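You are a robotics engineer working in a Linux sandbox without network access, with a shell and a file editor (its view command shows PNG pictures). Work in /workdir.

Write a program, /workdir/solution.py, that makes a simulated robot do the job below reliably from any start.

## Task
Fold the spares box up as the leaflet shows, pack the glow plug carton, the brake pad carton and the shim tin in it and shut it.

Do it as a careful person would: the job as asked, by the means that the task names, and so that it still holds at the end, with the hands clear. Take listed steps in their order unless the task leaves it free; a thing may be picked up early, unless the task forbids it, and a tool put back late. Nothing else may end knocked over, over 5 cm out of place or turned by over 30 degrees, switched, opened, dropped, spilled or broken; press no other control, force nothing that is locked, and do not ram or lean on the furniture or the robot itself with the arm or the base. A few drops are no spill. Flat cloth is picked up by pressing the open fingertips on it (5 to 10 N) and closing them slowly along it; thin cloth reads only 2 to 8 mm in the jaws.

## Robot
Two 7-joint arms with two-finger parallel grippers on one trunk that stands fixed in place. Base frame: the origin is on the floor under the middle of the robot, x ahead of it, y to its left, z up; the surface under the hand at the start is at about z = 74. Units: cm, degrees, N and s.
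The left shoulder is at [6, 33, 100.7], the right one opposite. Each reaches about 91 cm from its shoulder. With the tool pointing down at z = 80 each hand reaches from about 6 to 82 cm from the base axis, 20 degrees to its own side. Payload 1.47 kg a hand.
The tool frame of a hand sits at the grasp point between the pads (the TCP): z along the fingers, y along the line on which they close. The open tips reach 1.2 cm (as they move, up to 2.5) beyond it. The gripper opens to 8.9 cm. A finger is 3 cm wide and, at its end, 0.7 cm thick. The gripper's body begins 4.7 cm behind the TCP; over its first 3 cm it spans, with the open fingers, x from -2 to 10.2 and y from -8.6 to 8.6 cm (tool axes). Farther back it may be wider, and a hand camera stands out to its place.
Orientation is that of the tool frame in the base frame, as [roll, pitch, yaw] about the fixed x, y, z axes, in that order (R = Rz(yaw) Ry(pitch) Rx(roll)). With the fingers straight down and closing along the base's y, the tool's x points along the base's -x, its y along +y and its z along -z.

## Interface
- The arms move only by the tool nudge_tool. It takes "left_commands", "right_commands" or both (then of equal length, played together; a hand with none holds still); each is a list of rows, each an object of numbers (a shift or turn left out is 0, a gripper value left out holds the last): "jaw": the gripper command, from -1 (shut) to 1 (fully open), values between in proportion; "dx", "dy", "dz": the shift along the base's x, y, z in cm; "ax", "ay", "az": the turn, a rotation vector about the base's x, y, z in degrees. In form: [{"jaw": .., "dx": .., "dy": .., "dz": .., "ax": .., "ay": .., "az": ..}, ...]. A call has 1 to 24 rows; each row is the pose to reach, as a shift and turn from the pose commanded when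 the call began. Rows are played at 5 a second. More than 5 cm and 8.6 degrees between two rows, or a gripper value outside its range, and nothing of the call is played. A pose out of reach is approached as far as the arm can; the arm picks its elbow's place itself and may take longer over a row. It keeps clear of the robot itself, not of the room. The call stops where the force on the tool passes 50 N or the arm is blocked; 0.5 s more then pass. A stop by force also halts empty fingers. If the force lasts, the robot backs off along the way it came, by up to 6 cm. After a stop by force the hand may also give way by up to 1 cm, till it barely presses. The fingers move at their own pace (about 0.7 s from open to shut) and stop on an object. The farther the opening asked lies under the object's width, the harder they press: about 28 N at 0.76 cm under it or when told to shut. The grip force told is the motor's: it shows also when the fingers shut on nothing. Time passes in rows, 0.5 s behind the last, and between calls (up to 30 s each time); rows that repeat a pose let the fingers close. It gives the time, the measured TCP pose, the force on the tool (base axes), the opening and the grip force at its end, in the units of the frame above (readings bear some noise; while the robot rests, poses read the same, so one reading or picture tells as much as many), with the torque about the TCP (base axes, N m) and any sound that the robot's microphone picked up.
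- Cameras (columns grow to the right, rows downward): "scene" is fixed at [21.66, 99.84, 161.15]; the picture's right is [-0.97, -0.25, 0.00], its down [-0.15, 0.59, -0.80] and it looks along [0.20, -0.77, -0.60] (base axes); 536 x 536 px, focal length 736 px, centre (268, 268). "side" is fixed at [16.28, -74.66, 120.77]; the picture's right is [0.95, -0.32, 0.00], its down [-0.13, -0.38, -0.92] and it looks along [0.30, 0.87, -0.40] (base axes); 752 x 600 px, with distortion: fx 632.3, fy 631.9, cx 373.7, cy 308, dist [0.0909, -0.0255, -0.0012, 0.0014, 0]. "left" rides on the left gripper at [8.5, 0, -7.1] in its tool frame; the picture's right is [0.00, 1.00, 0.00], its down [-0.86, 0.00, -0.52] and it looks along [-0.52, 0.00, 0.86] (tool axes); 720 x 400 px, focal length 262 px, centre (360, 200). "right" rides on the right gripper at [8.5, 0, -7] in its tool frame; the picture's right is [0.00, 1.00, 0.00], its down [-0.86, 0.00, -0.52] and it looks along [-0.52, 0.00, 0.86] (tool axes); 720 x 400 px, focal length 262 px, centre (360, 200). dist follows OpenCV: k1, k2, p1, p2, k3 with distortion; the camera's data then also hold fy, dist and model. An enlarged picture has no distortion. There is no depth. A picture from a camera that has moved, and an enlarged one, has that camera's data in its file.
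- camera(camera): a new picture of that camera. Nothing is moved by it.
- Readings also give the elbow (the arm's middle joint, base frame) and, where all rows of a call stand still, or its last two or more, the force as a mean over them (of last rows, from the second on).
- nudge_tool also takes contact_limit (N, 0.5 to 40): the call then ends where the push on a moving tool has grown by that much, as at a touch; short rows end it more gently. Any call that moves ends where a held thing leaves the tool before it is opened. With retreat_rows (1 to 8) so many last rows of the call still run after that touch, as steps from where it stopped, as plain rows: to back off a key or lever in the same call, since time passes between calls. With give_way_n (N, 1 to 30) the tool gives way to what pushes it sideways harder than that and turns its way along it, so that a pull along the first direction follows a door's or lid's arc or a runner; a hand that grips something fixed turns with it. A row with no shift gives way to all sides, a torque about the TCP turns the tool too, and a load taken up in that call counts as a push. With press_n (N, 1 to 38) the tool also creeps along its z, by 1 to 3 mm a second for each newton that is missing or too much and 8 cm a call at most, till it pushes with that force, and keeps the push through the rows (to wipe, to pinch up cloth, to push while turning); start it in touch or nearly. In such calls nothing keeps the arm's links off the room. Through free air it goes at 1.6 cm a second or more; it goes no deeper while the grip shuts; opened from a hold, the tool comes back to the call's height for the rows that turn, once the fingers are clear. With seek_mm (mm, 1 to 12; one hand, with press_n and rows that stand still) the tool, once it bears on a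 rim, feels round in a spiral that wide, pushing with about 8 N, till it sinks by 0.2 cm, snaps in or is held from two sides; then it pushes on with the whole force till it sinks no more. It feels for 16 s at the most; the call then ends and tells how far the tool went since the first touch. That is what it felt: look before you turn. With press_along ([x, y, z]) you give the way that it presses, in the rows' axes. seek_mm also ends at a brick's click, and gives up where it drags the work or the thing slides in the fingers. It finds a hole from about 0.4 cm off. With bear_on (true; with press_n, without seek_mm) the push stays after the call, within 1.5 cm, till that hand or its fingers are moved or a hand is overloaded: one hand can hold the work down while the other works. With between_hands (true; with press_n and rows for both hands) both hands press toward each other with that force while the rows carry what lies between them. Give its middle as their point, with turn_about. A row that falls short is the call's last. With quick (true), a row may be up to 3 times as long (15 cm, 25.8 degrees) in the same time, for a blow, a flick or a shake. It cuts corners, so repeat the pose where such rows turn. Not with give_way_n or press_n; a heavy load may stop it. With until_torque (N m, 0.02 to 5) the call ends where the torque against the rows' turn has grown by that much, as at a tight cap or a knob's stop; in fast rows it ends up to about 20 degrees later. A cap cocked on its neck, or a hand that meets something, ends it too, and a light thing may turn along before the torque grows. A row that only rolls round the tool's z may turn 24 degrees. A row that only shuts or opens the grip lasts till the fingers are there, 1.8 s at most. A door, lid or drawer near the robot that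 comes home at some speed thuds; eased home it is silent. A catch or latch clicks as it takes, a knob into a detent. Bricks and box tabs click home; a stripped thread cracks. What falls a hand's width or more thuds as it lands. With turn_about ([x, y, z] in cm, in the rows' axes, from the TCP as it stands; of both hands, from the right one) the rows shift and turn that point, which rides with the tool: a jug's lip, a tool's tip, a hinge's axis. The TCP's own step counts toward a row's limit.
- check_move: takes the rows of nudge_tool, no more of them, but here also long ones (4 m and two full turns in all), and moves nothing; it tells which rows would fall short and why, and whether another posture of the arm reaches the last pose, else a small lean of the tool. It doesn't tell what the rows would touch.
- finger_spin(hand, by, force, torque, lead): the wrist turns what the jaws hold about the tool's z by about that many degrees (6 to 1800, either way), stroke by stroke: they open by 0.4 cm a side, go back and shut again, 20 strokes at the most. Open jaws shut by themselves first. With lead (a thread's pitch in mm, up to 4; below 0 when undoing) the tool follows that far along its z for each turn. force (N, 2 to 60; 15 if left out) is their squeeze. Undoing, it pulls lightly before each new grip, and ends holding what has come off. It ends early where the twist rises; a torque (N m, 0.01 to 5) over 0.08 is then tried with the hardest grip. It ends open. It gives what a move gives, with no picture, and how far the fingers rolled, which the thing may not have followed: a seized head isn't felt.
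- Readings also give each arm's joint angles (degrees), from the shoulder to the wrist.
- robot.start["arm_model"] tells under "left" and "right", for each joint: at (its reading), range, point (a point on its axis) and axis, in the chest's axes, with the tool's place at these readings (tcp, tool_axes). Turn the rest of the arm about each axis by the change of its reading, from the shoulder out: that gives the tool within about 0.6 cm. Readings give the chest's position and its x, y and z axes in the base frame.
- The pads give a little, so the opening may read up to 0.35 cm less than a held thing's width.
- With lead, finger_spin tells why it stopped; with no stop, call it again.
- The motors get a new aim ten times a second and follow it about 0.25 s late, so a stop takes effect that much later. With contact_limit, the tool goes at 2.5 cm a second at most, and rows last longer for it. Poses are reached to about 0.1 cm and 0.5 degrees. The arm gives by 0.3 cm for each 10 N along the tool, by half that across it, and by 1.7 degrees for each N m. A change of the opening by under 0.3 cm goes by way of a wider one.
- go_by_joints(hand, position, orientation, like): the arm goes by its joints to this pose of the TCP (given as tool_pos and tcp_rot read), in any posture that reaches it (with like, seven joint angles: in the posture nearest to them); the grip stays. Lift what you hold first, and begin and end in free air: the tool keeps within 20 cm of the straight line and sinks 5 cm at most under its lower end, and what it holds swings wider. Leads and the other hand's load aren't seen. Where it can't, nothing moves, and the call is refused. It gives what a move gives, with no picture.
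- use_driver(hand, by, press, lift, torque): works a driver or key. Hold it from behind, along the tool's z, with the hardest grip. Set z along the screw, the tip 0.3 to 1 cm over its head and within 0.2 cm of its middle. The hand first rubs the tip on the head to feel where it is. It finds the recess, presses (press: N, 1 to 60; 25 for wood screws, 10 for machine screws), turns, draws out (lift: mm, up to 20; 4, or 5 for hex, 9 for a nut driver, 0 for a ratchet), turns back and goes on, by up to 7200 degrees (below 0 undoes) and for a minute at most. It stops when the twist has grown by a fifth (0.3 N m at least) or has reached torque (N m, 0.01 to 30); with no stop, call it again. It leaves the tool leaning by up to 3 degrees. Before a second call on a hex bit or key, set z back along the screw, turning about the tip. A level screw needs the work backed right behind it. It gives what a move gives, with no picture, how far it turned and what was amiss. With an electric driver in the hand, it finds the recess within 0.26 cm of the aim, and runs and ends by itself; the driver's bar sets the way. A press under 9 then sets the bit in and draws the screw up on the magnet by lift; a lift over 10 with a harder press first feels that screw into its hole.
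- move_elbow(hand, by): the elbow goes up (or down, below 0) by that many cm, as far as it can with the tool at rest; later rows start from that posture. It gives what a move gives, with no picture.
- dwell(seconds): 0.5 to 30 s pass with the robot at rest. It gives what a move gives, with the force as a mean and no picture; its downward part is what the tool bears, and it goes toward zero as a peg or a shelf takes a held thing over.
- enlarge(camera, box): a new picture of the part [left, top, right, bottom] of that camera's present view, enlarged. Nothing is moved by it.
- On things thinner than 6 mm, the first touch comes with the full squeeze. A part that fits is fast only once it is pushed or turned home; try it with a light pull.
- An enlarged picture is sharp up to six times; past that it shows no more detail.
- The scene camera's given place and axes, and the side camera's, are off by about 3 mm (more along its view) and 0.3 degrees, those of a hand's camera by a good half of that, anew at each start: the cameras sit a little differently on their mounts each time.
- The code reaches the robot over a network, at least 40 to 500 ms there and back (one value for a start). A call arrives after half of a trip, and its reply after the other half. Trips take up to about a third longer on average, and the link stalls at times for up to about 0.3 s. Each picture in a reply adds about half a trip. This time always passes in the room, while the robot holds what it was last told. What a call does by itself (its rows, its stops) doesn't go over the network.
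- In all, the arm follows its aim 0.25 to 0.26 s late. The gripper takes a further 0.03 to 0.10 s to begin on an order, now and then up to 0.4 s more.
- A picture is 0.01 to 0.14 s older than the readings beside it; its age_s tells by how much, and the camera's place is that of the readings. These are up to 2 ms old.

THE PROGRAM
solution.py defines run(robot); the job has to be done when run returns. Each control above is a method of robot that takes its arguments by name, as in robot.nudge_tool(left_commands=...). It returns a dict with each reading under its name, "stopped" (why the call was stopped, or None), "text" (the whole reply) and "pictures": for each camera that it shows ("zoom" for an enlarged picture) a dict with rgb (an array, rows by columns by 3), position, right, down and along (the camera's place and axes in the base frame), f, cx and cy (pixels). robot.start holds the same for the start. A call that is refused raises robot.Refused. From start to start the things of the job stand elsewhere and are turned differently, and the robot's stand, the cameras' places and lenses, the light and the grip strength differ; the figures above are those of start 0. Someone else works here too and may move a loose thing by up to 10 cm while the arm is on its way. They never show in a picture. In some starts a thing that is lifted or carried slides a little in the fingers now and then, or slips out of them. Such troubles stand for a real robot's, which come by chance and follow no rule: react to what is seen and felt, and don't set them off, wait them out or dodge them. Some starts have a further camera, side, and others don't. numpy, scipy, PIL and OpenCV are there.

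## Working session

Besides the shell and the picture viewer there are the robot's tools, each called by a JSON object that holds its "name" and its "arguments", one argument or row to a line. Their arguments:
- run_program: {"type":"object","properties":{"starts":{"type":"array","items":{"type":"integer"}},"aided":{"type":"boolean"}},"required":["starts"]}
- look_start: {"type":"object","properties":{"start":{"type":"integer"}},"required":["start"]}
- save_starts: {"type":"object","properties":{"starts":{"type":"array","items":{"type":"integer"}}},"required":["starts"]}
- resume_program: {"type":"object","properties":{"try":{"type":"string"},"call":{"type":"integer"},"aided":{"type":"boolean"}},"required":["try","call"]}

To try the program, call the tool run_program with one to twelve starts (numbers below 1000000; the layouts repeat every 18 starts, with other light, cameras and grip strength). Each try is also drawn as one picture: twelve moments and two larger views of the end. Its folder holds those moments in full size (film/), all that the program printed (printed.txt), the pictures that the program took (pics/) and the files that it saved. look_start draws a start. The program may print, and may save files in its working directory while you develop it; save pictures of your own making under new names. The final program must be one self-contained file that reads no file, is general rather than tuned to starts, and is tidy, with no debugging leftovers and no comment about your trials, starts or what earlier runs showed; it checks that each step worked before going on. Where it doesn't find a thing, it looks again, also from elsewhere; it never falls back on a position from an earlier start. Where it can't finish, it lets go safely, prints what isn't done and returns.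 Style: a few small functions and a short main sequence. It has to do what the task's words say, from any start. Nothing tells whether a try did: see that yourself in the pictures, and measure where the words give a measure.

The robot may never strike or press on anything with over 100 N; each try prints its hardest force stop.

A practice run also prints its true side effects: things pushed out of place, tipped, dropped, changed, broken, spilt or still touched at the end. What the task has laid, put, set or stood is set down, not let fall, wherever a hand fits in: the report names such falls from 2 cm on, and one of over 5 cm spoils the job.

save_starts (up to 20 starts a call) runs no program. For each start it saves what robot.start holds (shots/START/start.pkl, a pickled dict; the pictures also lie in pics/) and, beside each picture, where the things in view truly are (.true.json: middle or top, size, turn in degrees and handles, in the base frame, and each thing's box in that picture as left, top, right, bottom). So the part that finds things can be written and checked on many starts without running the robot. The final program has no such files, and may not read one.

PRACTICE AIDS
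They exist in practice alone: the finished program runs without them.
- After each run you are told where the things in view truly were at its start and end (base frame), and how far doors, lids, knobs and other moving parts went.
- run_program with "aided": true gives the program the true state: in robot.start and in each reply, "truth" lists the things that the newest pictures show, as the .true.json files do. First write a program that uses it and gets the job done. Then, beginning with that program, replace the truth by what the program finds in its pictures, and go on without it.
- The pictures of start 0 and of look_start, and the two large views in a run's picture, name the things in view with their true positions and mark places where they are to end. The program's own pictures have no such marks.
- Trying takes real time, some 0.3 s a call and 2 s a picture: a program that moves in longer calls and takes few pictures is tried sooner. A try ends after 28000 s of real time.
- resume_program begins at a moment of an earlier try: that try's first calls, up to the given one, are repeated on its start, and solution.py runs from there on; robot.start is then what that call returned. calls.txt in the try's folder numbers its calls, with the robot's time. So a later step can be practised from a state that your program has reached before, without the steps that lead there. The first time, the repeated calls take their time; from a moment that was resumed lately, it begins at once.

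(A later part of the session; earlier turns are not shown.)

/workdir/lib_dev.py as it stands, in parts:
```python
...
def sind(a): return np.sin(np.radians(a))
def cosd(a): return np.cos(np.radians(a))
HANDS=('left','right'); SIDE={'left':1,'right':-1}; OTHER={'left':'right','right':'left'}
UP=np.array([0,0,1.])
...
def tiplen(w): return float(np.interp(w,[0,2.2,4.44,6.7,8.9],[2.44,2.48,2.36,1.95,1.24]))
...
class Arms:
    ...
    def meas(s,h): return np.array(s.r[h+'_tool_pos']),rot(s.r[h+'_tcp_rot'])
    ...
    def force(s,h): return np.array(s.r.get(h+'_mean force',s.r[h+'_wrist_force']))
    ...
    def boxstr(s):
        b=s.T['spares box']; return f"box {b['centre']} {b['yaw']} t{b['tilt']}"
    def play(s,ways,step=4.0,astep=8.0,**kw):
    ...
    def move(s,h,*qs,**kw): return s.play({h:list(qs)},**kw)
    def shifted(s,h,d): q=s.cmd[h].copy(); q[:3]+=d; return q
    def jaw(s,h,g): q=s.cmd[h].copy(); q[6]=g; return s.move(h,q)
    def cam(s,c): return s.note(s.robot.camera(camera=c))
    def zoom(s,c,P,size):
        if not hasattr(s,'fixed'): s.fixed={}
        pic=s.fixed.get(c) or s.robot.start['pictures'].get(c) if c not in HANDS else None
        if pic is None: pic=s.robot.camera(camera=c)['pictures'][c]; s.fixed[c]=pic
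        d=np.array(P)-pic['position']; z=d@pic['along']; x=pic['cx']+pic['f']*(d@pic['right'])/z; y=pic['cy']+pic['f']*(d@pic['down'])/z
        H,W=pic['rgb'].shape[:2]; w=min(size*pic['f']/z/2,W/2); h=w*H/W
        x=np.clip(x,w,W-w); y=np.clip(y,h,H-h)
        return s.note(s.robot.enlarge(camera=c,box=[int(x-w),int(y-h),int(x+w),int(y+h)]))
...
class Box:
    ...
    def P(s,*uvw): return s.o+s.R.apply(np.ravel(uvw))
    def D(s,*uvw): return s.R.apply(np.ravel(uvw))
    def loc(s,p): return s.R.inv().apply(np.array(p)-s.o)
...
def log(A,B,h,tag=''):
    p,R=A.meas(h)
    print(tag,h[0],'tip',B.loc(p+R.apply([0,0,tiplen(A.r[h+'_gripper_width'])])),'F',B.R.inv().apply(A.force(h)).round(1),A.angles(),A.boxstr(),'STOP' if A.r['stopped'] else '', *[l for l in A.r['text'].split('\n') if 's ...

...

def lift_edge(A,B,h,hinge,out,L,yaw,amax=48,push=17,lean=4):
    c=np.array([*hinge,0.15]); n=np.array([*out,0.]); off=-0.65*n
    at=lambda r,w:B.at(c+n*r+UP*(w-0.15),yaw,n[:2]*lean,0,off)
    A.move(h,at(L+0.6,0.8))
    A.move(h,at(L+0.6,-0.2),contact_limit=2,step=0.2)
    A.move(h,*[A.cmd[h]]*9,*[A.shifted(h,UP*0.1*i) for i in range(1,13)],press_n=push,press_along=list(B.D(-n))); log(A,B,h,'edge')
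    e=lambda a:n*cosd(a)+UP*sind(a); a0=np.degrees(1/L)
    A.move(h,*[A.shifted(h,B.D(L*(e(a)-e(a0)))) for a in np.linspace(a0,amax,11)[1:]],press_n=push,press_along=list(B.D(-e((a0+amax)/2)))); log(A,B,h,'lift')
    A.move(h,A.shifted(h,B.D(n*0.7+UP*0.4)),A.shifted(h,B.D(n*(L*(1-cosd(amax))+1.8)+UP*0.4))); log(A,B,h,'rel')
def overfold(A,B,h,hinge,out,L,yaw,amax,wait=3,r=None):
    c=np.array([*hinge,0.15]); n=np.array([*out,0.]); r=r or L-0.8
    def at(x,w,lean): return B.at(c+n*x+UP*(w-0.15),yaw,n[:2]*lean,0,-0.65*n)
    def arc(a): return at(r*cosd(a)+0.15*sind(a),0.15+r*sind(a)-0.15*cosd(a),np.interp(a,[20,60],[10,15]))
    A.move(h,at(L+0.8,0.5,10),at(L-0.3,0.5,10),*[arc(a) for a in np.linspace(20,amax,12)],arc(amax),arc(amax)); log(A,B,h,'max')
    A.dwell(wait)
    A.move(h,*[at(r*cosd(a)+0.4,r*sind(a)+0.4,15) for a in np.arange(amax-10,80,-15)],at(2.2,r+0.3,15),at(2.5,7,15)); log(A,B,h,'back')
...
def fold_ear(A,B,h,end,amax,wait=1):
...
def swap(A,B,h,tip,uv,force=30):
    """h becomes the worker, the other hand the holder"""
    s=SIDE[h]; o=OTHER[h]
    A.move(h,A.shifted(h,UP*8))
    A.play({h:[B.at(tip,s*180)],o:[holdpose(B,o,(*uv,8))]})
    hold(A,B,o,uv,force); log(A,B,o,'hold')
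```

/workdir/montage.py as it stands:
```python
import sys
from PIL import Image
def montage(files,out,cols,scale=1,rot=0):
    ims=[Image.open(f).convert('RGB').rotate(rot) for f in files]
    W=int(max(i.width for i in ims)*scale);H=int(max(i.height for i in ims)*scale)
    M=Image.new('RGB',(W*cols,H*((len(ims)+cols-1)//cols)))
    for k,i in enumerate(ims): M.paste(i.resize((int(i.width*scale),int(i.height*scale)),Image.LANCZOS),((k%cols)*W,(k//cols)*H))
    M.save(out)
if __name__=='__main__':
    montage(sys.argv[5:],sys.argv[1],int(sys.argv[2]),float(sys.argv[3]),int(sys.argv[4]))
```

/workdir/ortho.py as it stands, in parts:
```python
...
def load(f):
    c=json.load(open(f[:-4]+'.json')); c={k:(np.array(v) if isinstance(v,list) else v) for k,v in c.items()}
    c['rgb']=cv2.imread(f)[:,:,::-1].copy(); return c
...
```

View /workdir/start0/pics/000_scene.png

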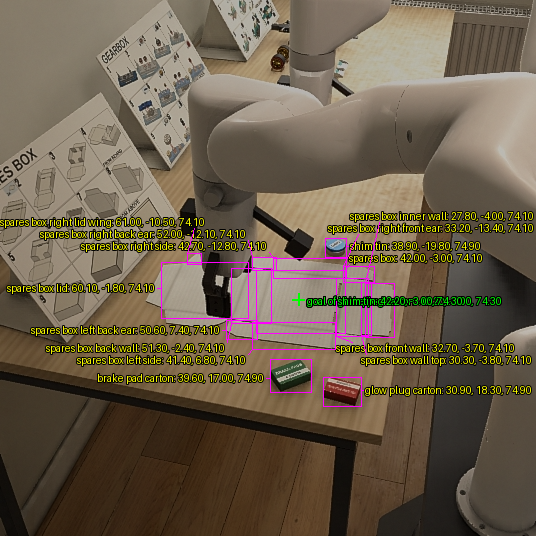

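```bash
cd /workdir && ls tmp | head -80; ls runs; ls pics start0/pics; cat shots/0/pics/000_scene.true.json | head -c 5000
```

```text
a.png
b.png
scene0.png
scene1.png
side0.png
side1.png
002_start0
003_start0
004_start0
005_start0
006_start0
007_start0
008_start0
009_start0
010_start0
011_start0
012_start0
013_start0
014_start0
015_start0
pics:

start0/pics:
000_left.json
000_left.png
000_right.json
000_right.png
000_scene.json
000_scene.png
000_side.json
000_side.png
{"time_s": 0.0, "things": [{"name": "spares box", "centre": [42.0, -3.0, 74.1], "size": [15.3, 14.3, 0.3], "yaw": -86.0, "tilt": 0, "foot_top_z": [74.0, 74.3], "box": [256, 270, 345, 333]}, {"name": "glow plug carton", "centre": [30.9, 18.3, 74.9], "size": [5.2, 3.2, 1.8], "yaw": -6.0, "tilt": 0, "foot_top_z": [74.0, 75.8], "box": [323, 377, 361, 406]}, {"name": "spares box inside", "top": [42.2, -3.0, 74.3], "size": [12.6, 10.6], "yaw": -86.0}, {"name": "brake pad carton", "centre": [39.6, 17.0, 74.9], "size": [5.6, 3.6, 1.8], "yaw": -138.0, "tilt": 0, "foot_top_z": [74.0, 75.8], "box": [270, 359, 311, 392]}, {"name": "shim tin", "centre": [38.9, -19.8, 74.9], "size": [4.1, 4.1, 1.8], "yaw": -121.0, "tilt": 0, "foot_top_z": [74.0, 75.8], "box": [325, 238, 346, 257]}, {"name": "spares box right side", "centre": [42.7, -12.8, 74.1], "moves": "turns", "axis": [-1.0, -0.07, 0.0], "pivot": [42.6, -10.6, 74.1], "now": 0.0, "shut_open": [90.0, 0.0], "box": [273, 258, 346, 278]}, {"name": "spares box right back ear", "centre": [52.0, -12.1, 74.1], "handles": [[53.7, -11.6, 74.1]], "moves": "turns", "axis": [0.07, -1.0, 0.0], "pivot": [49.5, -12.4, 74.1], "now": 0.0, "shut_open": [90.0, 0.0], "box": [252, 257, 276, 270]}, {"name": "spares box right front ear", "centre": [33.2, -13.4, 74.1], "handles": [[31.1, -13.2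, 74.1]], "moves": "turns", "axis": [-0.07, 1.0, 0.0], "pivot": [35.9, -13.3, 74.1], "now": -0.0, "shut_open": [90.0, 0.0], "box": [343, 266, 374, 282]}, {"name": "spares box back wall", "centre": [51.3, -2.4, 74.1], "moves": "turns", "axis": [0.07, -1.0, 0.0], "pivot": [49.2, -2.5, 74.1], "now": -0.0, "shut_open": [90.0, 0.0], "box": [231, 268, 271, 323]}, {"name": "spares box front wall", "centre": [32.7, -3.7, 74.1], "moves": "turns", "axis": [-0.07, 1.0, 0.0], "pivot": [34.9, -3.5, 74.1], "now": -0.0, "shut_open": [90.0, 0.0], "box": [336, 278, 368, 336]}, {"name": "spares box wall top", "centre": [30.3, -3.8, 74.1], "moves": "turns", "axis": [-0.07, 1.0, 0.0], "pivot": [30.6, -3.8, 74.1], "now": -0.0, "shut_open": [90.0, 0.0], "box": [361, 282, 371, 335]}, {"name": "spares box right lid wing", "centre": [61.0, -10.5, 74.1], "handles": [[62.0, -11.5, 74.1]], "moves": "turns", "axis": [-1.0, -0.07, 0.0], "pivot": [60.6, -8.9, 74.1], "now": 0.0, "shut_open": [90.0, 0.0], "box": [187, 253, 201, 264]}, {"name": "spares box inner wall", "centre": [27.8, -4.0, 74.1], "handles": [[26.5, -4.1, 74.1]], "moves": "turns", "axis": [-0.07, 1.0, 0.0], "pivot": [29.9, -3.8, 74.1], "now": 0.0, "shut_open": [90.0, 0.0], "box": [365, 283, 394, 337]}, {"name": "spares box lid", "centre": [60.1, -1.8, 74.1], "moves": "turns", "axis": [0.07, -1.0, 0.0], "pivot": [53.5, -2.2, 74.1], "now": 0.0, "shut_open": [90.0, 0.0], "box": [161, 262, 248, 318]}, {"name": "spares box left side", "centre": [41.4, 6.8, 74.1], "moves": "turns", "axis": [1.0, 0.07, 0.0], "pivot": [41.5, 4.6, 74.1], "now": 0.0, "shut_open": [90.0, 0.0], "box": [252, 322, 335, 349]}, {"name": "spares box left back ear", "centre": [50.6, 7.4, 74.1], "handles": [[52.5, 6.6, 74.1]], "moves": "turns", "axis": [0.07, -1.0, 0.0],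 "pivot": [48.2, 7.3, 74.1], "now": 0.0, "shut_open": [90.0, 0.0], "box": [226, 320, 257, 339]}]}
```

```bash
cd /workdir && ls runs/00[2-4]_start0 runs/00[2-4]_start0/pics | head -80; python3 - <<'E'
import json
for n in ['right','left','side']:
    d=json.load(open(f'shots/0/pics/000_{n}.true.json'))
    for t in d['things']:
        if 'wing' in t['name'] or 'flap' in t['name'] or 'inner' in t['name'] or 'top' in t['name'] or 'lid' in t['name']: print(n,t)
E
```

```text
runs/002_start0:
calls.txt
film
film.png
pics
printed.txt
solution.py

runs/002_start0/pics:
000_left.json
000_left.png
000_right.json
000_right.png
000_scene.json
000_scene.png
000_side.json
000_side.png
001_zoom.json
001_zoom.png
002_zoom.json
002_zoom.png
004_right.json
004_right.png
005_zoom.json
005_zoom.png

runs/003_start0:
calls.txt
film
film.png
pics
printed.txt
solution.py

runs/003_start0/pics:
000_left.json
000_left.png
000_right.json
000_right.png
000_scene.json
000_scene.png
000_side.json
000_side.png
003_right.json
003_right.png
004_zoom.json
004_zoom.png
005_zoom.json
005_zoom.png
006_zoom.json
006_zoom.png
007_zoom.json
007_zoom.png
008_zoom.json
008_zoom.png
010_zoom.json
010_zoom.png
012_right.json
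012_right.png
013_right.json
013_right.png
016_right.json
016_right.png
018_right.json
018_right.png
020_right.json
020_right.png
022_right.json
022_right.png

runs/004_start0:
calls.txt
film
film.png
pics
printed.txt
solution.py

runs/004_start0/pics:
000_left.json
right {'name': 'spares box wall top', 'centre': [30.3, -3.8, 74.1], 'moves': 'turns', 'axis': [-0.07, 1.0, 0.0], 'pivot': [30.6, -3.8, 74.1], 'now': -0.0, 'shut_open': [90.0, 0.0]}
right {'name': 'spares box right lid wing', 'centre': [61.0, -10.5, 74.1], 'handles': [[62.0, -11.5, 74.1]], 'moves': 'turns', 'axis': [-1.0, -0.07, 0.0], 'pivot': [60.6, -8.9, 74.1], 'now': 0.0, 'shut_open': [90.0, 0.0], 'box': [371, 194, 394, 256]}
right {'name': 'spares box inner wall', 'centre': [27.8, -4.0, 74.1], 'handles': [[26.5, -4.1, 74.1]], 'moves': 'turns', 'axis': [-0.07, 1.0, 0.0], 'pivot': [29.9, -3.8, 74.1], 'now': 0.0, 'shut_open': [90.0, 0.0]}
right {'name': 'spares box lid', 'centre': [60.1, -1.8, 74.1], 'moves': 'turns', 'axis': [0.07, -1.0, 0.0], 'pivot': [53.5, -2.2, 74.1], 'now': 0.0, 'shut_open': [90.0, 0.0], 'box': [393, 185, 495, 259]}
left {'name': 'spares box wall top', 'centre': [30.3, -3.8, 74.1], 'moves': 'turns', 'axis': [-0.07, 1.0, 0.0], 'pivot': [30.6, -3.8, 74.1], 'now': -0.0, 'shut_open': [90.0, 0.0]}
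left {'name': 'spares box right lid wing', 'centre': [61.0, -10.5, 74.1], 'handles': [[62.0, -11.5, 74.1]], 'moves': 'turns', 'axis': [-1.0, -0.07, 0.0], 'pivot': [60.6, -8.9, 74.1], 'now': 0.0, 'shut_open': [90.0, 0.0], 'box': [95, 184, 144, 248]}
left {'name': 'spares box inner wall', 'centre': [27.8, -4.0, 74.1], 'handles': [[26.5, -4.1, 74.1]], 'moves': 'turns', 'axis': [-0.07, 1.0, 0.0], 'pivot': [29.9, -3.8, 74.1], 'now': 0.0, 'shut_open': [90.0, 0.0]}
left {'name': 'spares box lid', 'centre': [60.1, -1.8, 74.1], 'moves': 'turns', 'axis': [0.07, -1.0, 0.0], 'pivot': [53.5, -2.2, 74.1], 'now': 0.0, 'shut_open': [90.0, 0.0], 'box': [101, 174, 231, 251]}
side {'name': 'spares box wall top', 'centre': [30.3, -3.8, 74.1], 'moves': 'turns', 'axis': [-0.07, 1.0, 0.0], 'pivot': [30.6, -3.8, 74.1], 'now': -0.0, 'shut_open': [90.0, 0.0], 'box': [281, 385, 317, 444]}
side {'name': 'spares box right lid wing', 'centre': [61.0, -10.5, 74.1], 'handles': [[62.0, -11.5, 74.1]], 'moves': 'turns', 'axis': [-1.0, -0.07, 0.0], 'pivot': [60.6, -8.9, 74.1], 'now': 0.0, 'shut_open': [90.0, 0.0], 'box': [481, 383, 562, 410]}
side {'name': 'spares box inner wall', 'centre': [27.8, -4.0, 74.1], 'handles': [[26.5, -4.1, 74.1]], 'moves': 'turns', 'axis': [-0.07, 1.0, 0.0], 'pivot': [29.9, -3.8, 74.1], 'now': 0.0, 'shut_open': [90.0, 0.0], 'box': [252, 386, 313, 451]}
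side {'name': 'spares box lid', 'centre': [60.1, -1.8, 74.1], 'moves': 'turns', 'axis': [0.07, -1.0, 0.0], 'pivot': [53.5, -2.2, 74.1], 'now': 0.0, 'shut_open': [90.0, 0.0], 'box': [428, 341, 558, 403]}
```

```bash
cd /workdir && python3 montage.py tmp/a.png 2 1 0 runs/003_start0/pics/00[4-8]_zoom.png runs/003_start0/pics/010_zoom.png; python3 -c "
from PIL import Image; print(Image.open('tmp/a.png').size)"
```

```text
(1440, 1200)
```

View /workdir/tmp/a.png

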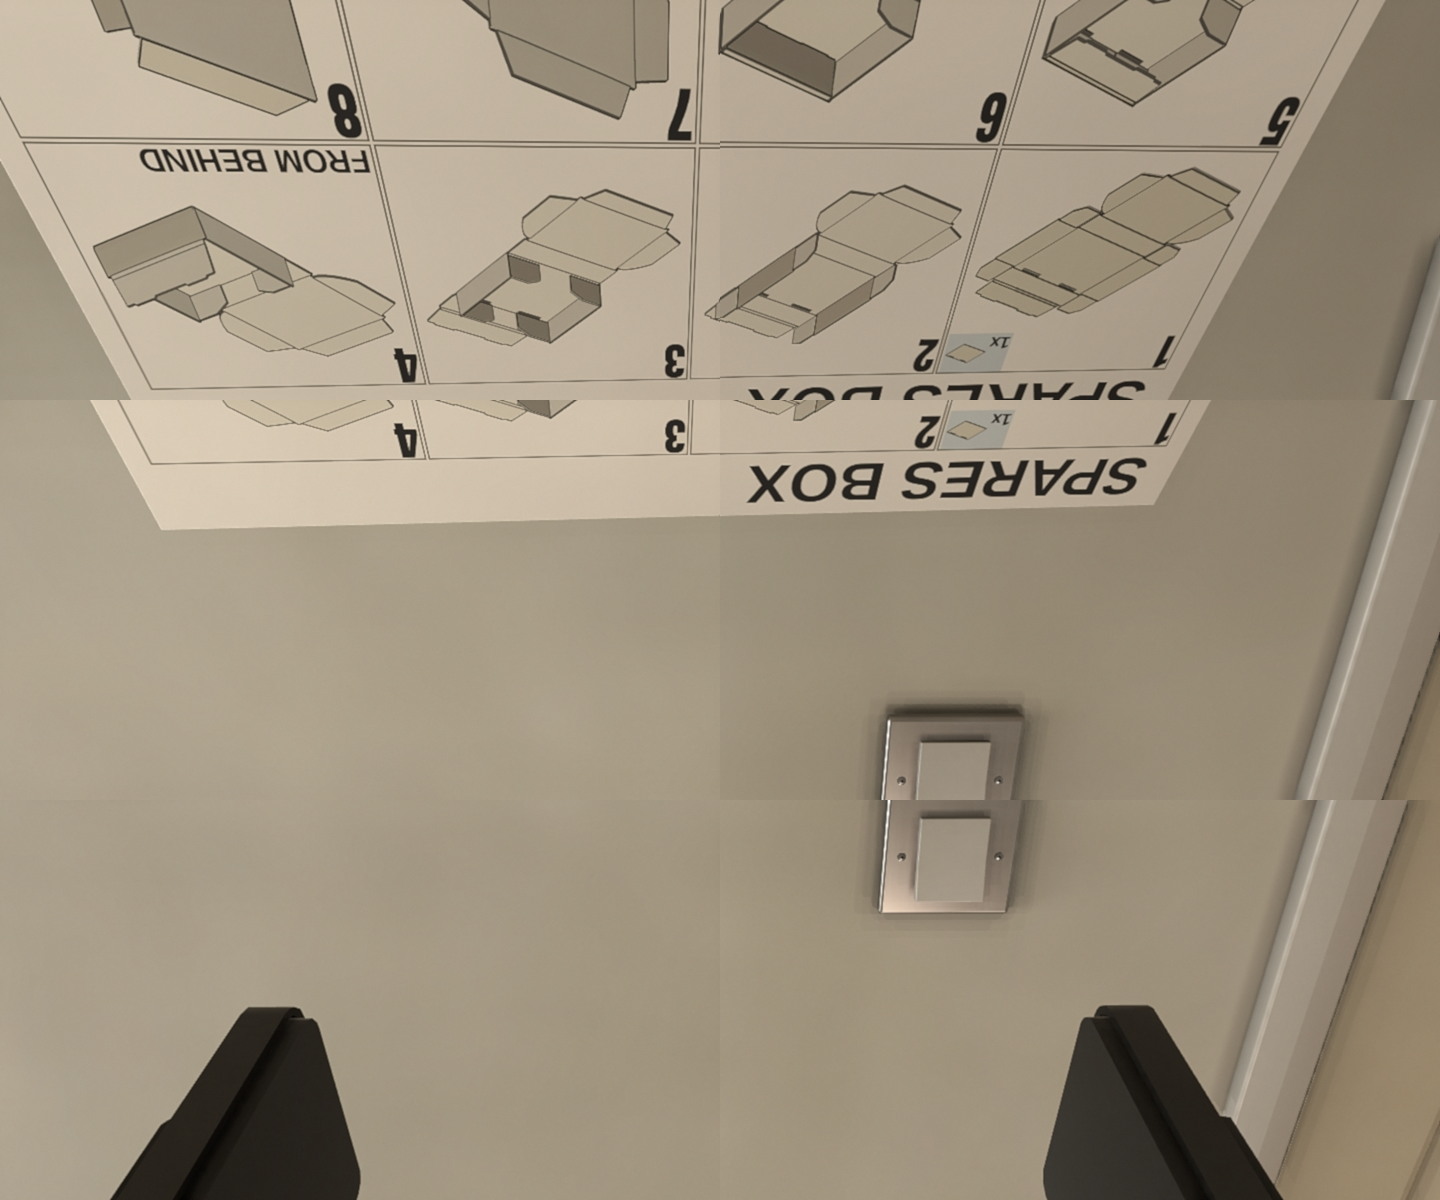

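```bash
cd /workdir && ls runs/004_start0/pics/*.png; python3 montage.py tmp/a.png 2 1 180 $(ls runs/004_start0/pics/*zoom.png | head -4)
```

```text
runs/004_start0/pics/000_left.png
runs/004_start0/pics/000_right.png
runs/004_start0/pics/000_scene.png
runs/004_start0/pics/000_side.png
runs/004_start0/pics/003_right.png
runs/004_start0/pics/004_zoom.png
runs/004_start0/pics/005_zoom.png
runs/004_start0/pics/006_zoom.png
runs/004_start0/pics/007_zoom.png
runs/004_start0/pics/010_right.png
runs/004_start0/pics/011_zoom.png
runs/004_start0/pics/013_right.png
runs/004_start0/pics/015_right.png
runs/004_start0/pics/019_side.png
runs/004_start0/pics/020_zoom.png
runs/004_start0/pics/023_zoom.png
runs/004_start0/pics/026_zoom.png
runs/004_start0/pics/029_zoom.png
```

View /workdir/tmp/a.png

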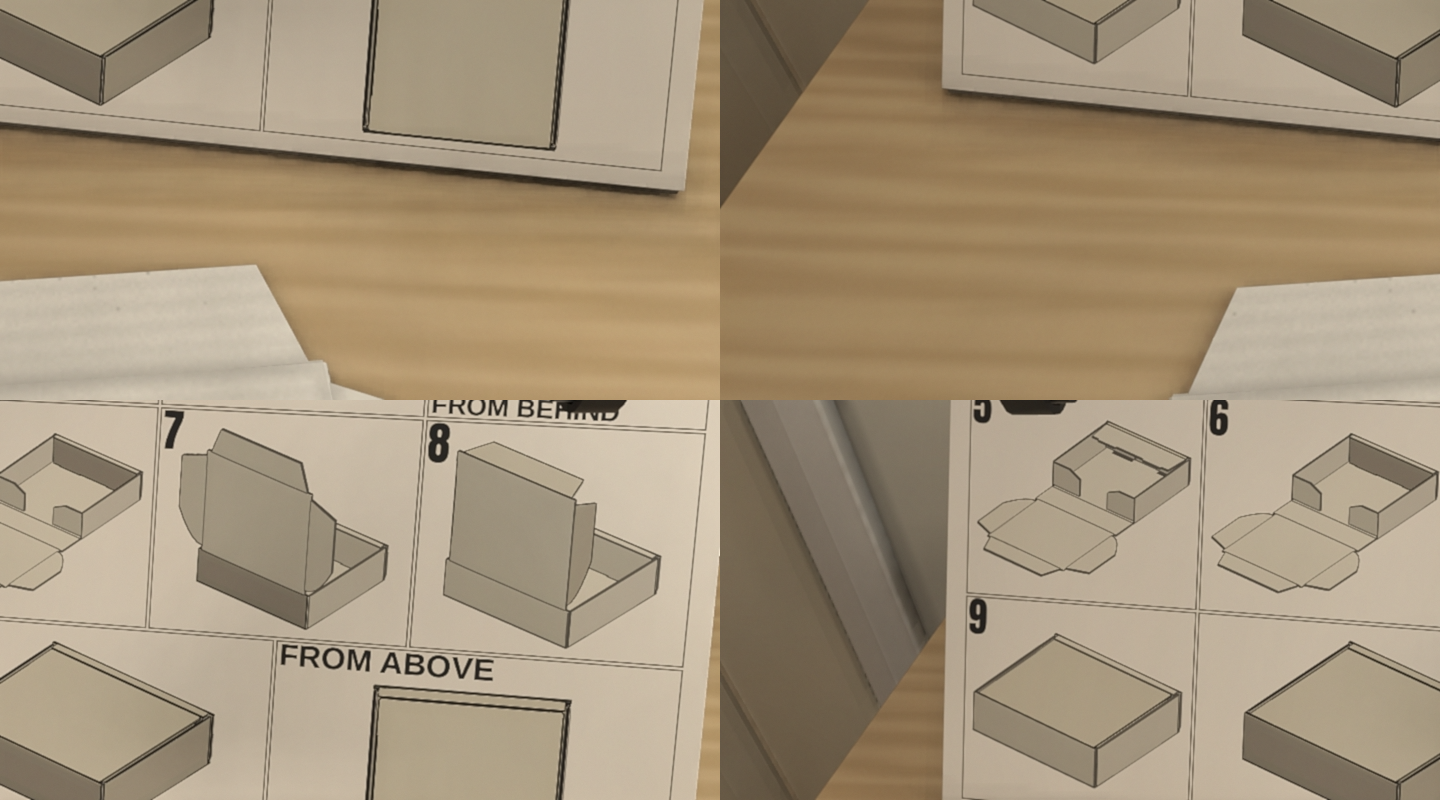

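```bash
cd /workdir && python3 - <<'E'
import json,glob
for i in range(18):
    T={}
    for f in glob.glob(f'shots/{i}/pics/*.true.json'):
        for t in json.load(open(f))['things']: T[t['name']]=t
    b=T['spares box']
    print(i,b['centre'],b['yaw']+90,b['size'],b['foot_top_z'],[ (T[k]['centre'],T[k]['yaw']) if k in T else None for k in ('glow plug carton','brake pad carton','shim tin')], len(glob.glob(f'shots/{i}/pics/*.png')))
E
python3 - <<'E'
import re
s=open('/workdir/lib_dev.py').read()
a=s.index('def lift_edge'); b=s.index('def overfold')
new='''def lift_edge(A,B,h,hinge,out,L,yaw,amax=48,push=18,lean=6,gap=4.4):
    c=np.array([*hinge,0.15]); n=np.array([*out,0.]); off=gap/2*n
    at=lambda r,w:B.at(c+n*r+UP*(w-0.15),yaw,n[:2]*lean,gap,off)
    A.move(h,at(L+0.6,0.9))
    A.move(h,at(L+0.6,-0.4),contact_limit=4,step=0.2); log(A,B,h,'table')
    A.move(h,*[A.cmd[h]]*9,*[A.shifted(h,UP*0.1*i) for i in range(1,13)],press_n=push,press_along=list(B.D(-n))); log(A,B,h,'edge')
    e=lambda a:n*cosd(a)+UP*sind(a); a0=np.degrees(1/L)
    A.move(h,*[A.shifted(h,B.D(L*(e(a)-e(a0)))) for a in np.linspace(a0,amax,11)[1:]],press_n=push,press_along=list(B.D(-e((a0+amax)/2)))); log(A,B,h,'lift')
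    A.move(h,A.shifted(h,B.D(n*0.7+UP*0.4)),A.shifted(h,B.D(n*1.5+UP*1.2)),A.shifted(h,B.D(n*(L*(1-cosd(amax))+1.8+gap/2)+UP*1.2))); log(A,B,h,'rel')
    A.jaw(h,0)
'''
open('/workdir/lib_dev.py','w').write(s[:a]+new+s[b:])
E
cat > exp.py <<'E'

def run(robot):
    A=Arms(robot); B=Box(A)
    A.play({h:[B.at((0,SIDE[h]*16,10),SIDE[h]*135)] for h in HANDS})
    for h in ('right','left'):
        s=SIDE[h]; o=OTHER[h]; B=Box(A)
        swap(A,B,h,(2,s*13.3,8),(1,-s*2.5))
        lift_edge(A,B,h,(2,s*7.6),(0,s),4.25,s*180)
        overfold(A,B,h,(2,s*7.6),(0,s),4.25,s*180,138)
        A.cam(o)
    for h in ('left','right'):
        s=SIDE[h]; o=OTHER[h]; B=Box(A)
        if h=='right': swap(A,B,h,(-9,s*13,8),(0,-s*3),20)
        fold_ear(A,B,h,-1,160)
        fold_ear(A,B,h,1,160)
        A.move(h,B.at((9,s*13,8),s*180))
        A.cam(o)
    A.move(h,B.at((15,s*18,14),s*180))
    A.zoom('side',B.P(0,0,2),36)
E
cat lib_dev.py exp.py > solution.py
```

```text
0 [42.0, -3.0, 74.1] 4.0 [15.3, 14.3, 0.3] [74.0, 74.3] [([30.9, 18.3, 74.9], -6.0), ([39.6, 17.0, 74.9], -138.0), ([38.9, -19.8, 74.9], -121.0)] 4
1 [35.6, 21.8, 74.1] -31.0 [15.3, 14.3, 0.3] [74.0, 74.3] [([38.7, -4.2, 74.9], -165.0), ([53.1, 30.3, 74.9], -140.0), ([38.2, -12.8, 74.9], 45.0)] 4
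2 [43.9, -8.0, 74.1] -20.0 [15.3, 14.3, 0.3] [74.0, 74.3] [([38.7, 12.2, 74.9], -17.0), ([49.2, 12.3, 74.9], 144.0), ([43.5, -26.2, 74.9], 8.0)] 4
3 [45.0, -7.3, 74.1] 8.0 [15.3, 14.3, 0.3] [74.0, 74.3] [([36.4, 11.9, 74.9], 73.0), ([54.0, 11.3, 74.9], -55.0), ([41.3, -29.1, 74.9], 78.0)] 4
4 [49.6, 3.0, 74.1] 18.0 [15.3, 14.3, 0.3] [74.0, 74.3] [([32.8, 17.9, 74.9], 17.0), ([44.6, 21.1, 74.9], 66.0), ([38.3, -28.7, 74.9], -175.0)] 4
5 [36.6, -3.4, 74.1] 2.0 [15.3, 14.3, 0.3] [74.0, 74.3] [([25.4, 14.5, 74.9], -111.0), ([39.3, 14.4, 74.9], 124.0), ([32.3, -27.6, 74.9], -106.0)] 4
6 [40.1, 2.1, 74.1] -23.0 [15.3, 14.3, 0.3] [74.0, 74.3] [([46.2, 20.2, 74.9], 123.0), ([39.7, 20.4, 74.9], -98.0), ([36.1, -19.6, 74.9], 100.0)] 4
7 [42.6, -8.4, 74.1] -16.0 [15.3, 14.3, 0.3] [74.0, 74.3] [([41.4, 12.8, 74.9], -34.0), ([24.2, 13.1, 74.9], 51.0), ([43.2, -28.2, 74.9], -26.0)] 4
8 [43.7, -0.2, 74.1] -32.0 [15.3, 14.3, 0.3] [74.0, 74.3] [([36.6, 19.8, 74.9], -143.0), ([53.0, 16.1, 74.9], 157.0), ([32.6, -19.6, 74.9], 176.0)] 4
9 [44.1, -1.6, 74.1] -17.0 [15.3, 14.3, 0.3] [74.0, 74.3] [([36.7, 16.4, 74.9], 78.0), ([25.0, 17.3, 74.9], -140.0), ([45.2, -19.7, 74.9], 20.0)] 4
10 [56.0, -3.8, 74.1] 35.0 [15.3, 14.3, 0.3] [74.0, 74.3] [([38.5, 7.5, 74.9], 39.0), ([57.1, 17.7, 74.9], 5.0), ([63.3, -23.8, 74.9], -104.0)] 4
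11 [35.7, 14.0, 74.1] -6.0 [15.3, 14.3, 0.3] [74.0, 74.3] [([31.9, 30.1, 74.9], 97.0), ([56.6, 28.6, 74.9], 116.0), ([41.3, -12.0, 74.9], -27.0)] 4
12 [37.6, 3.3, 74.1] -31.0 [15.3, 14.3, 0.3] [74.0, 74.3] [([28.0, 22.4, 74.9], 103.0), ([45.5, 21.5, 74.9], 108.0), ([35.3, -18.1, 74.9], 146.0)] 4
13 [45.2, -3.0, 74.1] 30.0 [15.3, 14.3, 0.3] [74.0, 74.3] [([41.8, 18.2, 74.9], -18.0), ([56.2, 20.7, 74.9], 12.0), ([44.5, -24.3, 74.9], 170.0)] 4
14 [40.5, 1.7, 74.1] 16.0 [15.3, 14.3, 0.3] [74.0, 74.3] [([55.0, 20.3, 74.9], 96.0), ([29.0, 19.8, 74.9], -76.0), ([36.2, -22.4, 74.9], -163.0)] 4
15 [42.2, -8.3, 74.1] 2.0 [15.3, 14.3, 0.3] [74.0, 74.3] [([28.6, 8.2, 74.9], -116.0), ([39.1, 10.6, 74.9], -67.0), ([38.6, -27.0, 74.9], 32.0)] 4
16 [48.9, -8.7, 74.1] 1.0 [15.3, 14.3, 0.3] [74.0, 74.3] [([35.3, 8.7, 74.9], 99.0), ([64.9, 8.0, 74.9], 165.0), ([47.4, -27.4, 74.9], 141.0)] 4
17 [53.9, -4.4, 74.1] 47.0 [15.3, 14.3, 0.3] [74.0, 74.3] [([39.6, 10.8, 74.9], 172.0), ([45.8, 17.5, 74.9], 50.0), ([79.5, -11.9, 74.9], 71.0)] 4
```

{"name": "run_program", "arguments": {
  "starts": [0],
  "aided": true
}}

```text
start 0: the program ran to its end; ended at 118 s after 58 calls; force stops 1, the hardest at 50 N; side effects: spares box is still touched; picture: runs/016_start0/film.png
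truly, at the start (base frame, cm): spares box middle [42.0, -3.0, 74.1], turned -86.0 degrees; glow plug carton middle [30.9, 18.3, 74.9], turned -6.0 degrees; spares box inside top [42.2, -3.0, 74.3], turned -86.0 degrees; brake pad carton middle [39.6, 17.0, 74.9], turned -138.0 degrees; shim tin middle [38.9, -19.8, 74.9], turned -121.0 degrees; spares box right side middle [42.7, -12.8, 74.1], turned to 0.0 degrees (shut 90.0, open 0.0); spares box right back ear middle [52.0, -12.1, 74.1], turned to 0.0 degrees (shut 90.0, open 0.0); spares box right front ear middle [33.2, -13.4, 74.1], turned to -0.0 degrees (shut 90.0, open 0.0); spares box back wall middle [51.3, -2.4, 74.1], turned to -0.0 degrees (shut 90.0, open 0.0); spares box front wall middle [32.7, -3.7, 74.1], turned to -0.0 degrees (shut 90.0, open 0.0); spares box wall top middle [30.3, -3.8, 74.1], turned to -0.0 degrees (shut 90.0, open 0.0); spares box right lid wing middle [61.0, -10.5, 74.1], turned to 0.0 degrees (shut 90.0, open 0.0); spares box inner wall middle [27.8, -4.0, 74.1], turned to 0.0 degrees (shut 90.0, open 0.0); spares box lid middle [60.1, -1.8, 74.1], turned to 0.0 degrees (shut 90.0, open 0.0); spares box left side middle [41.4, 6.8, 74.1], turned to 0.0 degrees (shut 90.0, open 0.0); spares box left back ear middle [50.6, 7.4, 74.1], turned to 0.0 degrees (shut 90.0, open 0.0)
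truly, at the end (base frame, cm): spares box middle [43.5, -3.0, 74.1], turned -86.0 degrees; glow plug carton middle [30.9, 18.3, 74.9], turned -6.0 degrees; spares box inside top [43.6, -3.0, 74.3], turned -86.0 degrees; brake pad carton middle [39.6, 17.0, 74.9], turned -138.0 degrees; shim tin middle [38.9, -19.8, 74.9], turned -121.0 degrees; spares box left side middle [42.8, 5.3, 76.2], turned to 73.8 degrees (shut 90.0, open 0.0); spares box left back ear middle [49.9, 3.4, 76.9], turned to 88.5 degrees (shut 90.0, open 0.0); spares box left front ear middle [36.1, 2.1, 77.0], turned to 86.8 degrees (shut 90.0, open 0.0); spares box back wall middle [52.8, -2.3, 74.1], turned to 0.1 degrees (shut 90.0, open 0.0); spares box front wall middle [34.1, -3.7, 74.2], turned to 0.0 degrees (shut 90.0, open 0.0); spares box wall top middle [31.7, -3.9, 74.2], turned to -0.0 degrees (shut 90.0, open 0.0); spares box right side middle [44.2, -12.8, 74.2], turned to 0.2 degrees (shut 90.0, open 0.0); spares box inner wall middle [29.2, -4.0, 74.2], turned to -0.0 degrees (shut 90.0, open 0.0); spares box right back ear middle [53.4, -12.1, 74.2], turned to 0.2 degrees (shut 90.0, open 0.0); spares box right front ear middle [34.7, -13.5, 74.2], turned to 0.0 degrees (shut 90.0, open 0.0); spares box lid middle [61.5, -1.6, 74.2], turned to -0.0 degrees (shut 90.0, open 0.0)
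truly, parts that move: spares box right side turns from 90 (shut) to 0 (open) degrees: 0 at the start, 0 to 0.2 on the way, 0.2 at the end; spares box right back ear turns from 90 (shut) to 0 (open) degrees: 0 at the start, 0 to 0.2 on the way, 0.2 at the end; spares box right front ear turns from 90 (shut) to 0 (open) degrees: -0 at the start, -0 to -0 on the way, 0 at the end; spares box back wall turns from 90 (shut) to 0 (open) degrees: -0 at the start, -0 to 0.2 on the way, 0.1 at the end; spares box front wall turns from 90 (shut) to 0 (open) degrees: -0 at the start, -0 to -0 on the way, 0 at the end; spares box wall top turns from 90 (shut) to 0 (open) degrees: -0 at the start, -0 to -0 on the way, -0 at the end; spares box right lid wing turns from 90 (shut) to 0 (open) degrees: 0 at the start, 0 to 0 on the way, 0 at the end; spares box inner wall turns from 90 (shut) to 0 (open) degrees: 0 at the start, 0 to 0 on the way, -0 at the end
tip [ 2.01 -1.69  1.19] F [  9.7 -29.1 -25. ]  box [42.7, -2.6, 74.1] -86.0 t0 
SHORT right [  44.61  -10.29   78.72 -177.77    8.6     2.64    4.4 ] [44.17 -5.12 77.94] stopped in row 3 (left hand): the force on the tool passed its limit at 50 N (the readings are from after the stop) (hand on the other arm); the commanded pose is now the measured one []
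rel r tip [ 1.93 -1.89  1.61] F [ 0.2 -0.8  0.2]  box [42.8, -2.8, 74.1] -86.0 t0 STOP
max r tip [ 2.16 -5.78  2.41] F [-0.   0.1 -0.4]  box [42.9, -2.7, 74.1] -86.0 t0 
back r tip [  1.92 -10.88   6.88] F [-0.9  0.4 -1.4]  box [42.9, -2.7, 74.1] -86.0 t0 
hold r tip [ 1.26 -2.46  0.99] F [-8.4 -4.1 24.8]  box [43.0, -2.6, 74.1] -86.0 t0 
table l tip [ 1.9  10.23  0.29] F [0.8 0.7 0.4]  box [43.0, -2.6, 74.1] -86.0 t0 STOP
edge l tip [2.1  9.25 1.19] F [ 0.9 17.  -0.3] LS=12 box [43.2, -2.8, 74.1] -86.0 t0 
lift l tip [2.13 7.29 3.92] F [-1.4 10.9  9.1] LS=58 box [43.3, -2.9, 74.1] -86.0 t0 
rel l tip [ 2.07 11.84  5.01] F [ 0.  -0.8 -0.5] LS=26 box [43.3, -2.9, 74.1] -86.0 t0 
max l tip [1.9  6.15 2.36] F [-0.9  2.9  2.5] LS=129 box [43.3, -2.9, 74.1] -86.0 t0 
back l tip [ 1.73 11.04  6.42] F [ 0.2 -0.5 -0.5] LS=74 box [43.3, -2.9, 74.1] -86.0 t0 
ear l tip [-7.22  7.38  1.26] F [-1.1  0.3  0.3] LS=80 LF=112 box [43.3, -2.8, 74.1] -86.0 t0 
pinch l tip [-5.08  7.21  1.24] F [0.4 0.4 0.5] LS=87 LF=160 box [43.3, -2.8, 74.1] -86.0 t0 
back l tip [-9.59  7.61  6.84] F [ 0.3  0.3 -1.3] LS=74 LF=87 box [43.3, -2.8, 74.1] -86.0 t0 
ear l tip [7.   7.25 1.19] F [ 0.6 -1.  -0.4] LS=80 LF=87 LB=114 box [43.3, -2.8, 74.1] -86.0 t0 
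pinch l tip [4.92 7.13 1.14] F [-0.8  0.5 -1.3] LS=89 LF=87 LB=160 box [43.4, -2.8, 74.1] -86.0 t0 
back l tip [9.23 7.71 6.76] F [ 0.1 -0.3 -0.2] LS=74 LF=87 LB=88 box [43.4, -2.8, 74.1] -86.0 t0 
hold l tip [0.   3.17 1.02] F [-5.6  4.5 17.7] LS=74 LF=87 LB=88 box [43.3, -2.9, 74.1] -86.0 t0 
ear r tip [-6.84 -7.03  1.48] F [-0.6  0.2 -0.8] LS=74 LF=87 LB=88 box [43.4, -2.9, 74.1] -86.0 t0 
pinch r tip [-4.82 -6.83  1.63] F [ 0.4 -0.1 -0.3] LS=74 LF=87 LB=88 box [43.4, -2.9, 74.1] -86.0 t0 
back r tip [-9.34 -7.19  7.22] F [-0.3  0.5  0.2] LS=74 LF=87 LB=88 box [43.4, -2.9, 74.1] -86.0 t0 
ear r tip [ 7.21 -7.19  1.66] F [-0.1 -1.4 -0.2] LS=74 LF=87 LB=88 box [43.4, -3.0, 74.1] -86.0 t0 
pinch r tip [ 5.15 -6.97  1.7 ] F [0.5 0.6 0.3] LS=74 LF=87 LB=88 box [43.4, -3.0, 74.1] -86.0 t0 
back r tip [ 9.49 -7.23  7.35] F [-0.1  0.2  1. ] LS=74 LF=87 LB=88 box [43.4, -3.0, 74.1] -86.0 t0
```

```bash
cd /workdir && head -8 runs/016_start0/printed.txt; head -20 runs/016_start0/calls.txt | cut -c1-400
```

```text
hold l tip [1.   2.62 0.99] F [-6.9  7.  24.7]  box [42.1, -3.1, 74.1] -86.0 t0 
table r tip [  1.92 -10.2    0.3 ] F [-0.7  0.2 -0.7]  box [42.1, -3.1, 74.1] -86.0 t0 STOP
edge r tip [ 1.93 -3.22  0.95] F [  2.2 -14.3  -8.4]  box [42.3, -3.1, 74.1] -86.0 t0 
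lift r tip [ 2.01 -1.69  1.19] F [  9.7 -29.1 -25. ]  box [42.7, -2.6, 74.1] -86.0 t0 
SHORT right [  44.61  -10.29   78.72 -177.77    8.6     2.64    4.4 ] [44.17 -5.12 77.94] stopped in row 3 (left hand): the force on the tool passed its limit at 50 N (the readings are from after the stop) (hand on the other arm); the commanded pose is now the measured one []
rel r tip [ 1.93 -1.89  1.61] F [ 0.2 -0.8  0.2]  box [42.8, -2.8, 74.1] -86.0 t0 STOP
max r tip [ 2.16 -5.78  2.41] F [-0.   0.1 -0.4]  box [42.9, -2.7, 74.1] -86.0 t0 
back r tip [  1.92 -10.88   6.88] F [-0.9  0.4 -1.4]  box [42.9, -2.7, 74.1] -86.0 t0 
1 4.2 s nudge_tool
2 5.2 s nudge_tool
3 7.8 s nudge_tool
4 8.8 s nudge_tool
5 10.3 s nudge_tool
6 11.9 s nudge_tool
7 12.9 s nudge_tool
8 14.7 s nudge_tool
9 19.4 s nudge_tool
10 22.0 s nudge_tool
11 23.1 s nudge_tool
12 24.2 s nudge_tool
13 28.4 s nudge_tool
14 32.0 s dwell
15 33.8 s nudge_tool
16 33.9 s camera
17 35.1 s nudge_tool
18 38.9 s nudge_tool
19 39.9 s nudge_tool
20 41.4 s nudge_tool
```

```bash
cd /workdir && cat > exp.py <<'E'

def run(robot):
    A=Arms(robot); B=Box(A)
    A.play({h:[B.at((0,SIDE[h]*16,10),SIDE[h]*135)] for h in HANDS})
    h='right'; s=-1; o='left'
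    swap(A,B,h,(2,s*13.3,8),(1,-s*2.5),38)
    n=np.array([0,s,0.]); c=np.array([2,s*7.6,0]); L=4.25
    for gap,lean,off,sink in ((4.4,6,2.2,0),(4.4,6,2.2,0.15),(0,0,-0.65,0),(0,0,-0.65,0.15),(0,-4,-0.65,0.15)):
        A.cam('right'); B=Box(A)
        at=lambda r,w:B.at(c+n*r+UP*w,s*180,n[:2]*lean,gap,off*n)
        A.move(h,at(L+0.5,1.5),at(L+0.5,0.6))
        A.move(h,at(L+0.5,-0.4),contact_limit=4,step=0.2)
        A.move(h,A.shifted(h,-UP*sink))
        print('case',gap,lean,sink)
        for i in range(9):
            q=A.shifted(h,B.D(-n*(0.4 if i==0 else 0.1))); A.dirty[h]=False; A.move(h,q,q,q)
            p,R=A.meas(h); t=B.loc(p+R.apply([0,0,tiplen(gap)]))+Ro.from_rotvec([-n[1]*lean,0,0],degrees=True).apply(off*n)
            F=B.R.inv().apply(A.force(h))
            print(f'{t[1]:.2f},{t[2]:.2f}:{F[1]:.0f},{F[2]:.0f}',end='  ')
            if abs(F[1])>27: break
        print(A.boxstr(),B.R.inv().apply(A.force(o)))
        A.move(h,A.shifted(h,B.D(n*1.2)),A.shifted(h,B.D(n*1.2+UP*1.5)))
E
cat lib_dev.py exp.py > solution.py
```

```text
(no output)
```

{"name": "run_program", "arguments": {
  "starts": [0],
  "aided": true
}}

```text
start 0: the program ran to its end; ended at 90 s after 76 calls; force stops 0; side effects: spares box is still touched; picture: runs/017_start0/film.png
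truly, at the start (base frame, cm): spares box middle [42.0, -3.0, 74.1], turned -86.0 degrees; glow plug carton middle [30.9, 18.3, 74.9], turned -6.0 degrees; spares box inside top [42.2, -3.0, 74.3], turned -86.0 degrees; brake pad carton middle [39.6, 17.0, 74.9], turned -138.0 degrees; shim tin middle [38.9, -19.8, 74.9], turned -121.0 degrees; spares box right side middle [42.7, -12.8, 74.1], turned to 0.0 degrees (shut 90.0, open 0.0); spares box right back ear middle [52.0, -12.1, 74.1], turned to 0.0 degrees (shut 90.0, open 0.0); spares box right front ear middle [33.2, -13.4, 74.1], turned to -0.0 degrees (shut 90.0, open 0.0); spares box back wall middle [51.3, -2.4, 74.1], turned to -0.0 degrees (shut 90.0, open 0.0); spares box front wall middle [32.7, -3.7, 74.1], turned to -0.0 degrees (shut 90.0, open 0.0); spares box wall top middle [30.3, -3.8, 74.1], turned to -0.0 degrees (shut 90.0, open 0.0); spares box right lid wing middle [61.0, -10.5, 74.1], turned to 0.0 degrees (shut 90.0, open 0.0); spares box inner wall middle [27.8, -4.0, 74.1], turned to 0.0 degrees (shut 90.0, open 0.0); spares box lid middle [60.1, -1.8, 74.1], turned to 0.0 degrees (shut 90.0, open 0.0); spares box left side middle [41.4, 6.8, 74.1], turned to 0.0 degrees (shut 90.0, open 0.0); spares box left back ear middle [50.6, 7.4, 74.1], turned to 0.0 degrees (shut 90.0, open 0.0)
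truly, at the end (base frame, cm): spares box middle [42.4, -3.2, 74.1], turned -86.0 degrees; glow plug carton middle [30.9, 18.3, 74.9], turned -6.0 degrees; spares box inside top [42.6, -3.2, 74.3], turned -86.0 degrees; brake pad carton middle [39.6, 17.0, 74.9], turned -138.0 degrees; shim tin middle [38.9, -19.8, 74.9], turned -121.0 degrees; spares box right side middle [43.1, -13.0, 74.2], turned to 0.5 degrees (shut 90.0, open 0.0); spares box left side middle [41.8, 6.6, 74.2], turned to 0.2 degrees (shut 90.0, open 0.0); spares box right back ear middle [52.3, -12.4, 74.2], turned to 0.1 degrees (shut 90.0, open 0.0); spares box back wall middle [51.7, -2.6, 74.1], turned to 0.2 degrees (shut 90.0, open 0.0); spares box left back ear middle [51.0, 7.1, 74.2], turned to 0.2 degrees (shut 90.0, open 0.0); spares box front wall middle [33.1, -3.8, 74.2], turned to 0.0 degrees (shut 90.0, open 0.0); spares box left front ear middle [32.3, 5.9, 74.2], turned to 0.0 degrees (shut 90.0, open 0.0); spares box right front ear middle [33.6, -13.6, 74.2], turned to -0.0 degrees (shut 90.0, open 0.0); spares box wall top middle [30.6, -4.0, 74.2], turned to -0.0 degrees (shut 90.0, open 0.0); spares box inner wall middle [28.2, -4.2, 74.2], turned to -0.0 degrees (shut 90.0, open 0.0); spares box right lid wing middle [61.4, -10.8, 74.2], turned to -0.0 degrees (shut 90.0, open 0.0)
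truly, parts that move: spares box right side turns from 90 (shut) to 0 (open) degrees: 0 at the start, 0 to 0.5 on the way, 0.5 at the end; spares box right back ear turns from 90 (shut) to 0 (open) degrees: 0 at the start, 0 to 0.1 on the way, 0.1 at the end; spares box right front ear turns from 90 (shut) to 0 (open) degrees: -0 at the start, -0 to -0 on the way, -0 at the end; spares box back wall turns from 90 (shut) to 0 (open) degrees: -0 at the start, -0 to 0.2 on the way, 0.2 at the end; spares box front wall turns from 90 (shut) to 0 (open) degrees: -0 at the start, -0 to -0 on the way, 0 at the end; spares box wall top turns from 90 (shut) to 0 (open) degrees: -0 at the start, -0 to -0 on the way, -0 at the end; spares box right lid wing turns from 90 (shut) to 0 (open) degrees: 0 at the start, 0 to 0 on the way, -0 at the end; spares box inner wall turns from 90 (shut) to 0 (open) degrees: 0 at the start, 0 to 0 on the way, -0 at the end
hold l tip [1.02 2.51 1.03] F [-8.5  7.3 29.1]  box [42.1, -3.1, 74.1] -86.0 t0 
case 4.4 6 0
-12.04,0.03:-1,2  -11.92,0.04:-2,2  -11.92,0.04:-2,0  -11.89,0.03:-4,3  -11.87,0.01:-6,4  -11.84,0.01:-8,2  -11.84,0.01:-8,1  -11.84,-0.00:-8,4  -11.82,0.02:-11,3  box [42.2, -3.1, 74.1] -86.0 t0 [-9.74  8.14 38.16]
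case 4.4 6 0.15
-12.06,0.03:-2,4  -12.00,0.02:-2,4  -11.91,0.05:-4,5  -11.90,0.04:-5,5  -11.88,0.04:-7,5  -11.88,0.02:-8,5  -11.88,0.02:-8,5  -11.85,0.01:-11,6  -11.85,0.01:-11,6  box [42.3, -3.2, 74.1] -86.0 t0 [-8.21  7.49 37.18]
case 0 0 0
-12.06,0.00:0,1  -11.95,-0.01:-1,2  -11.93,-0.02:-2,3  -11.91,-0.02:-4,3  -11.88,0.00:-5,3  -11.87,0.00:-7,4  -11.87,-0.01:-7,3  -11.85,-0.01:-9,4  -11.82,0.00:-12,6  box [42.3, -3.2, 74.1] -86.0 t0 [-7.    6.55 36.14]
case 0 0 0.15
-12.01,-0.02:-2,4  -12.00,-0.02:-3,4  -11.96,-0.01:-4,5  -11.96,-0.01:-4,5  -11.95,-0.01:-6,6  -11.94,-0.01:-7,7  -11.92,-0.01:-8,7  -11.89,-0.01:-11,8  -11.88,-0.01:-12,9  box [42.4, -3.2, 74.1] -86.0 t0 [-6.75  6.51 36.92]
case 0 -4 0.15
-12.01,-0.02:-2,4  -11.98,-0.03:-4,4  -11.97,-0.03:-4,5  -11.96,-0.03:-6,5  -11.96,-0.03:-6,5  -11.95,-0.03:-7,5  -11.93,-0.03:-8,5  -11.92,-0.03:-10,6  -11.91,-0.03:-12,9  box [42.4, -3.2, 74.1] -86.0 t0 [-5.99  5.7  36.36]
```

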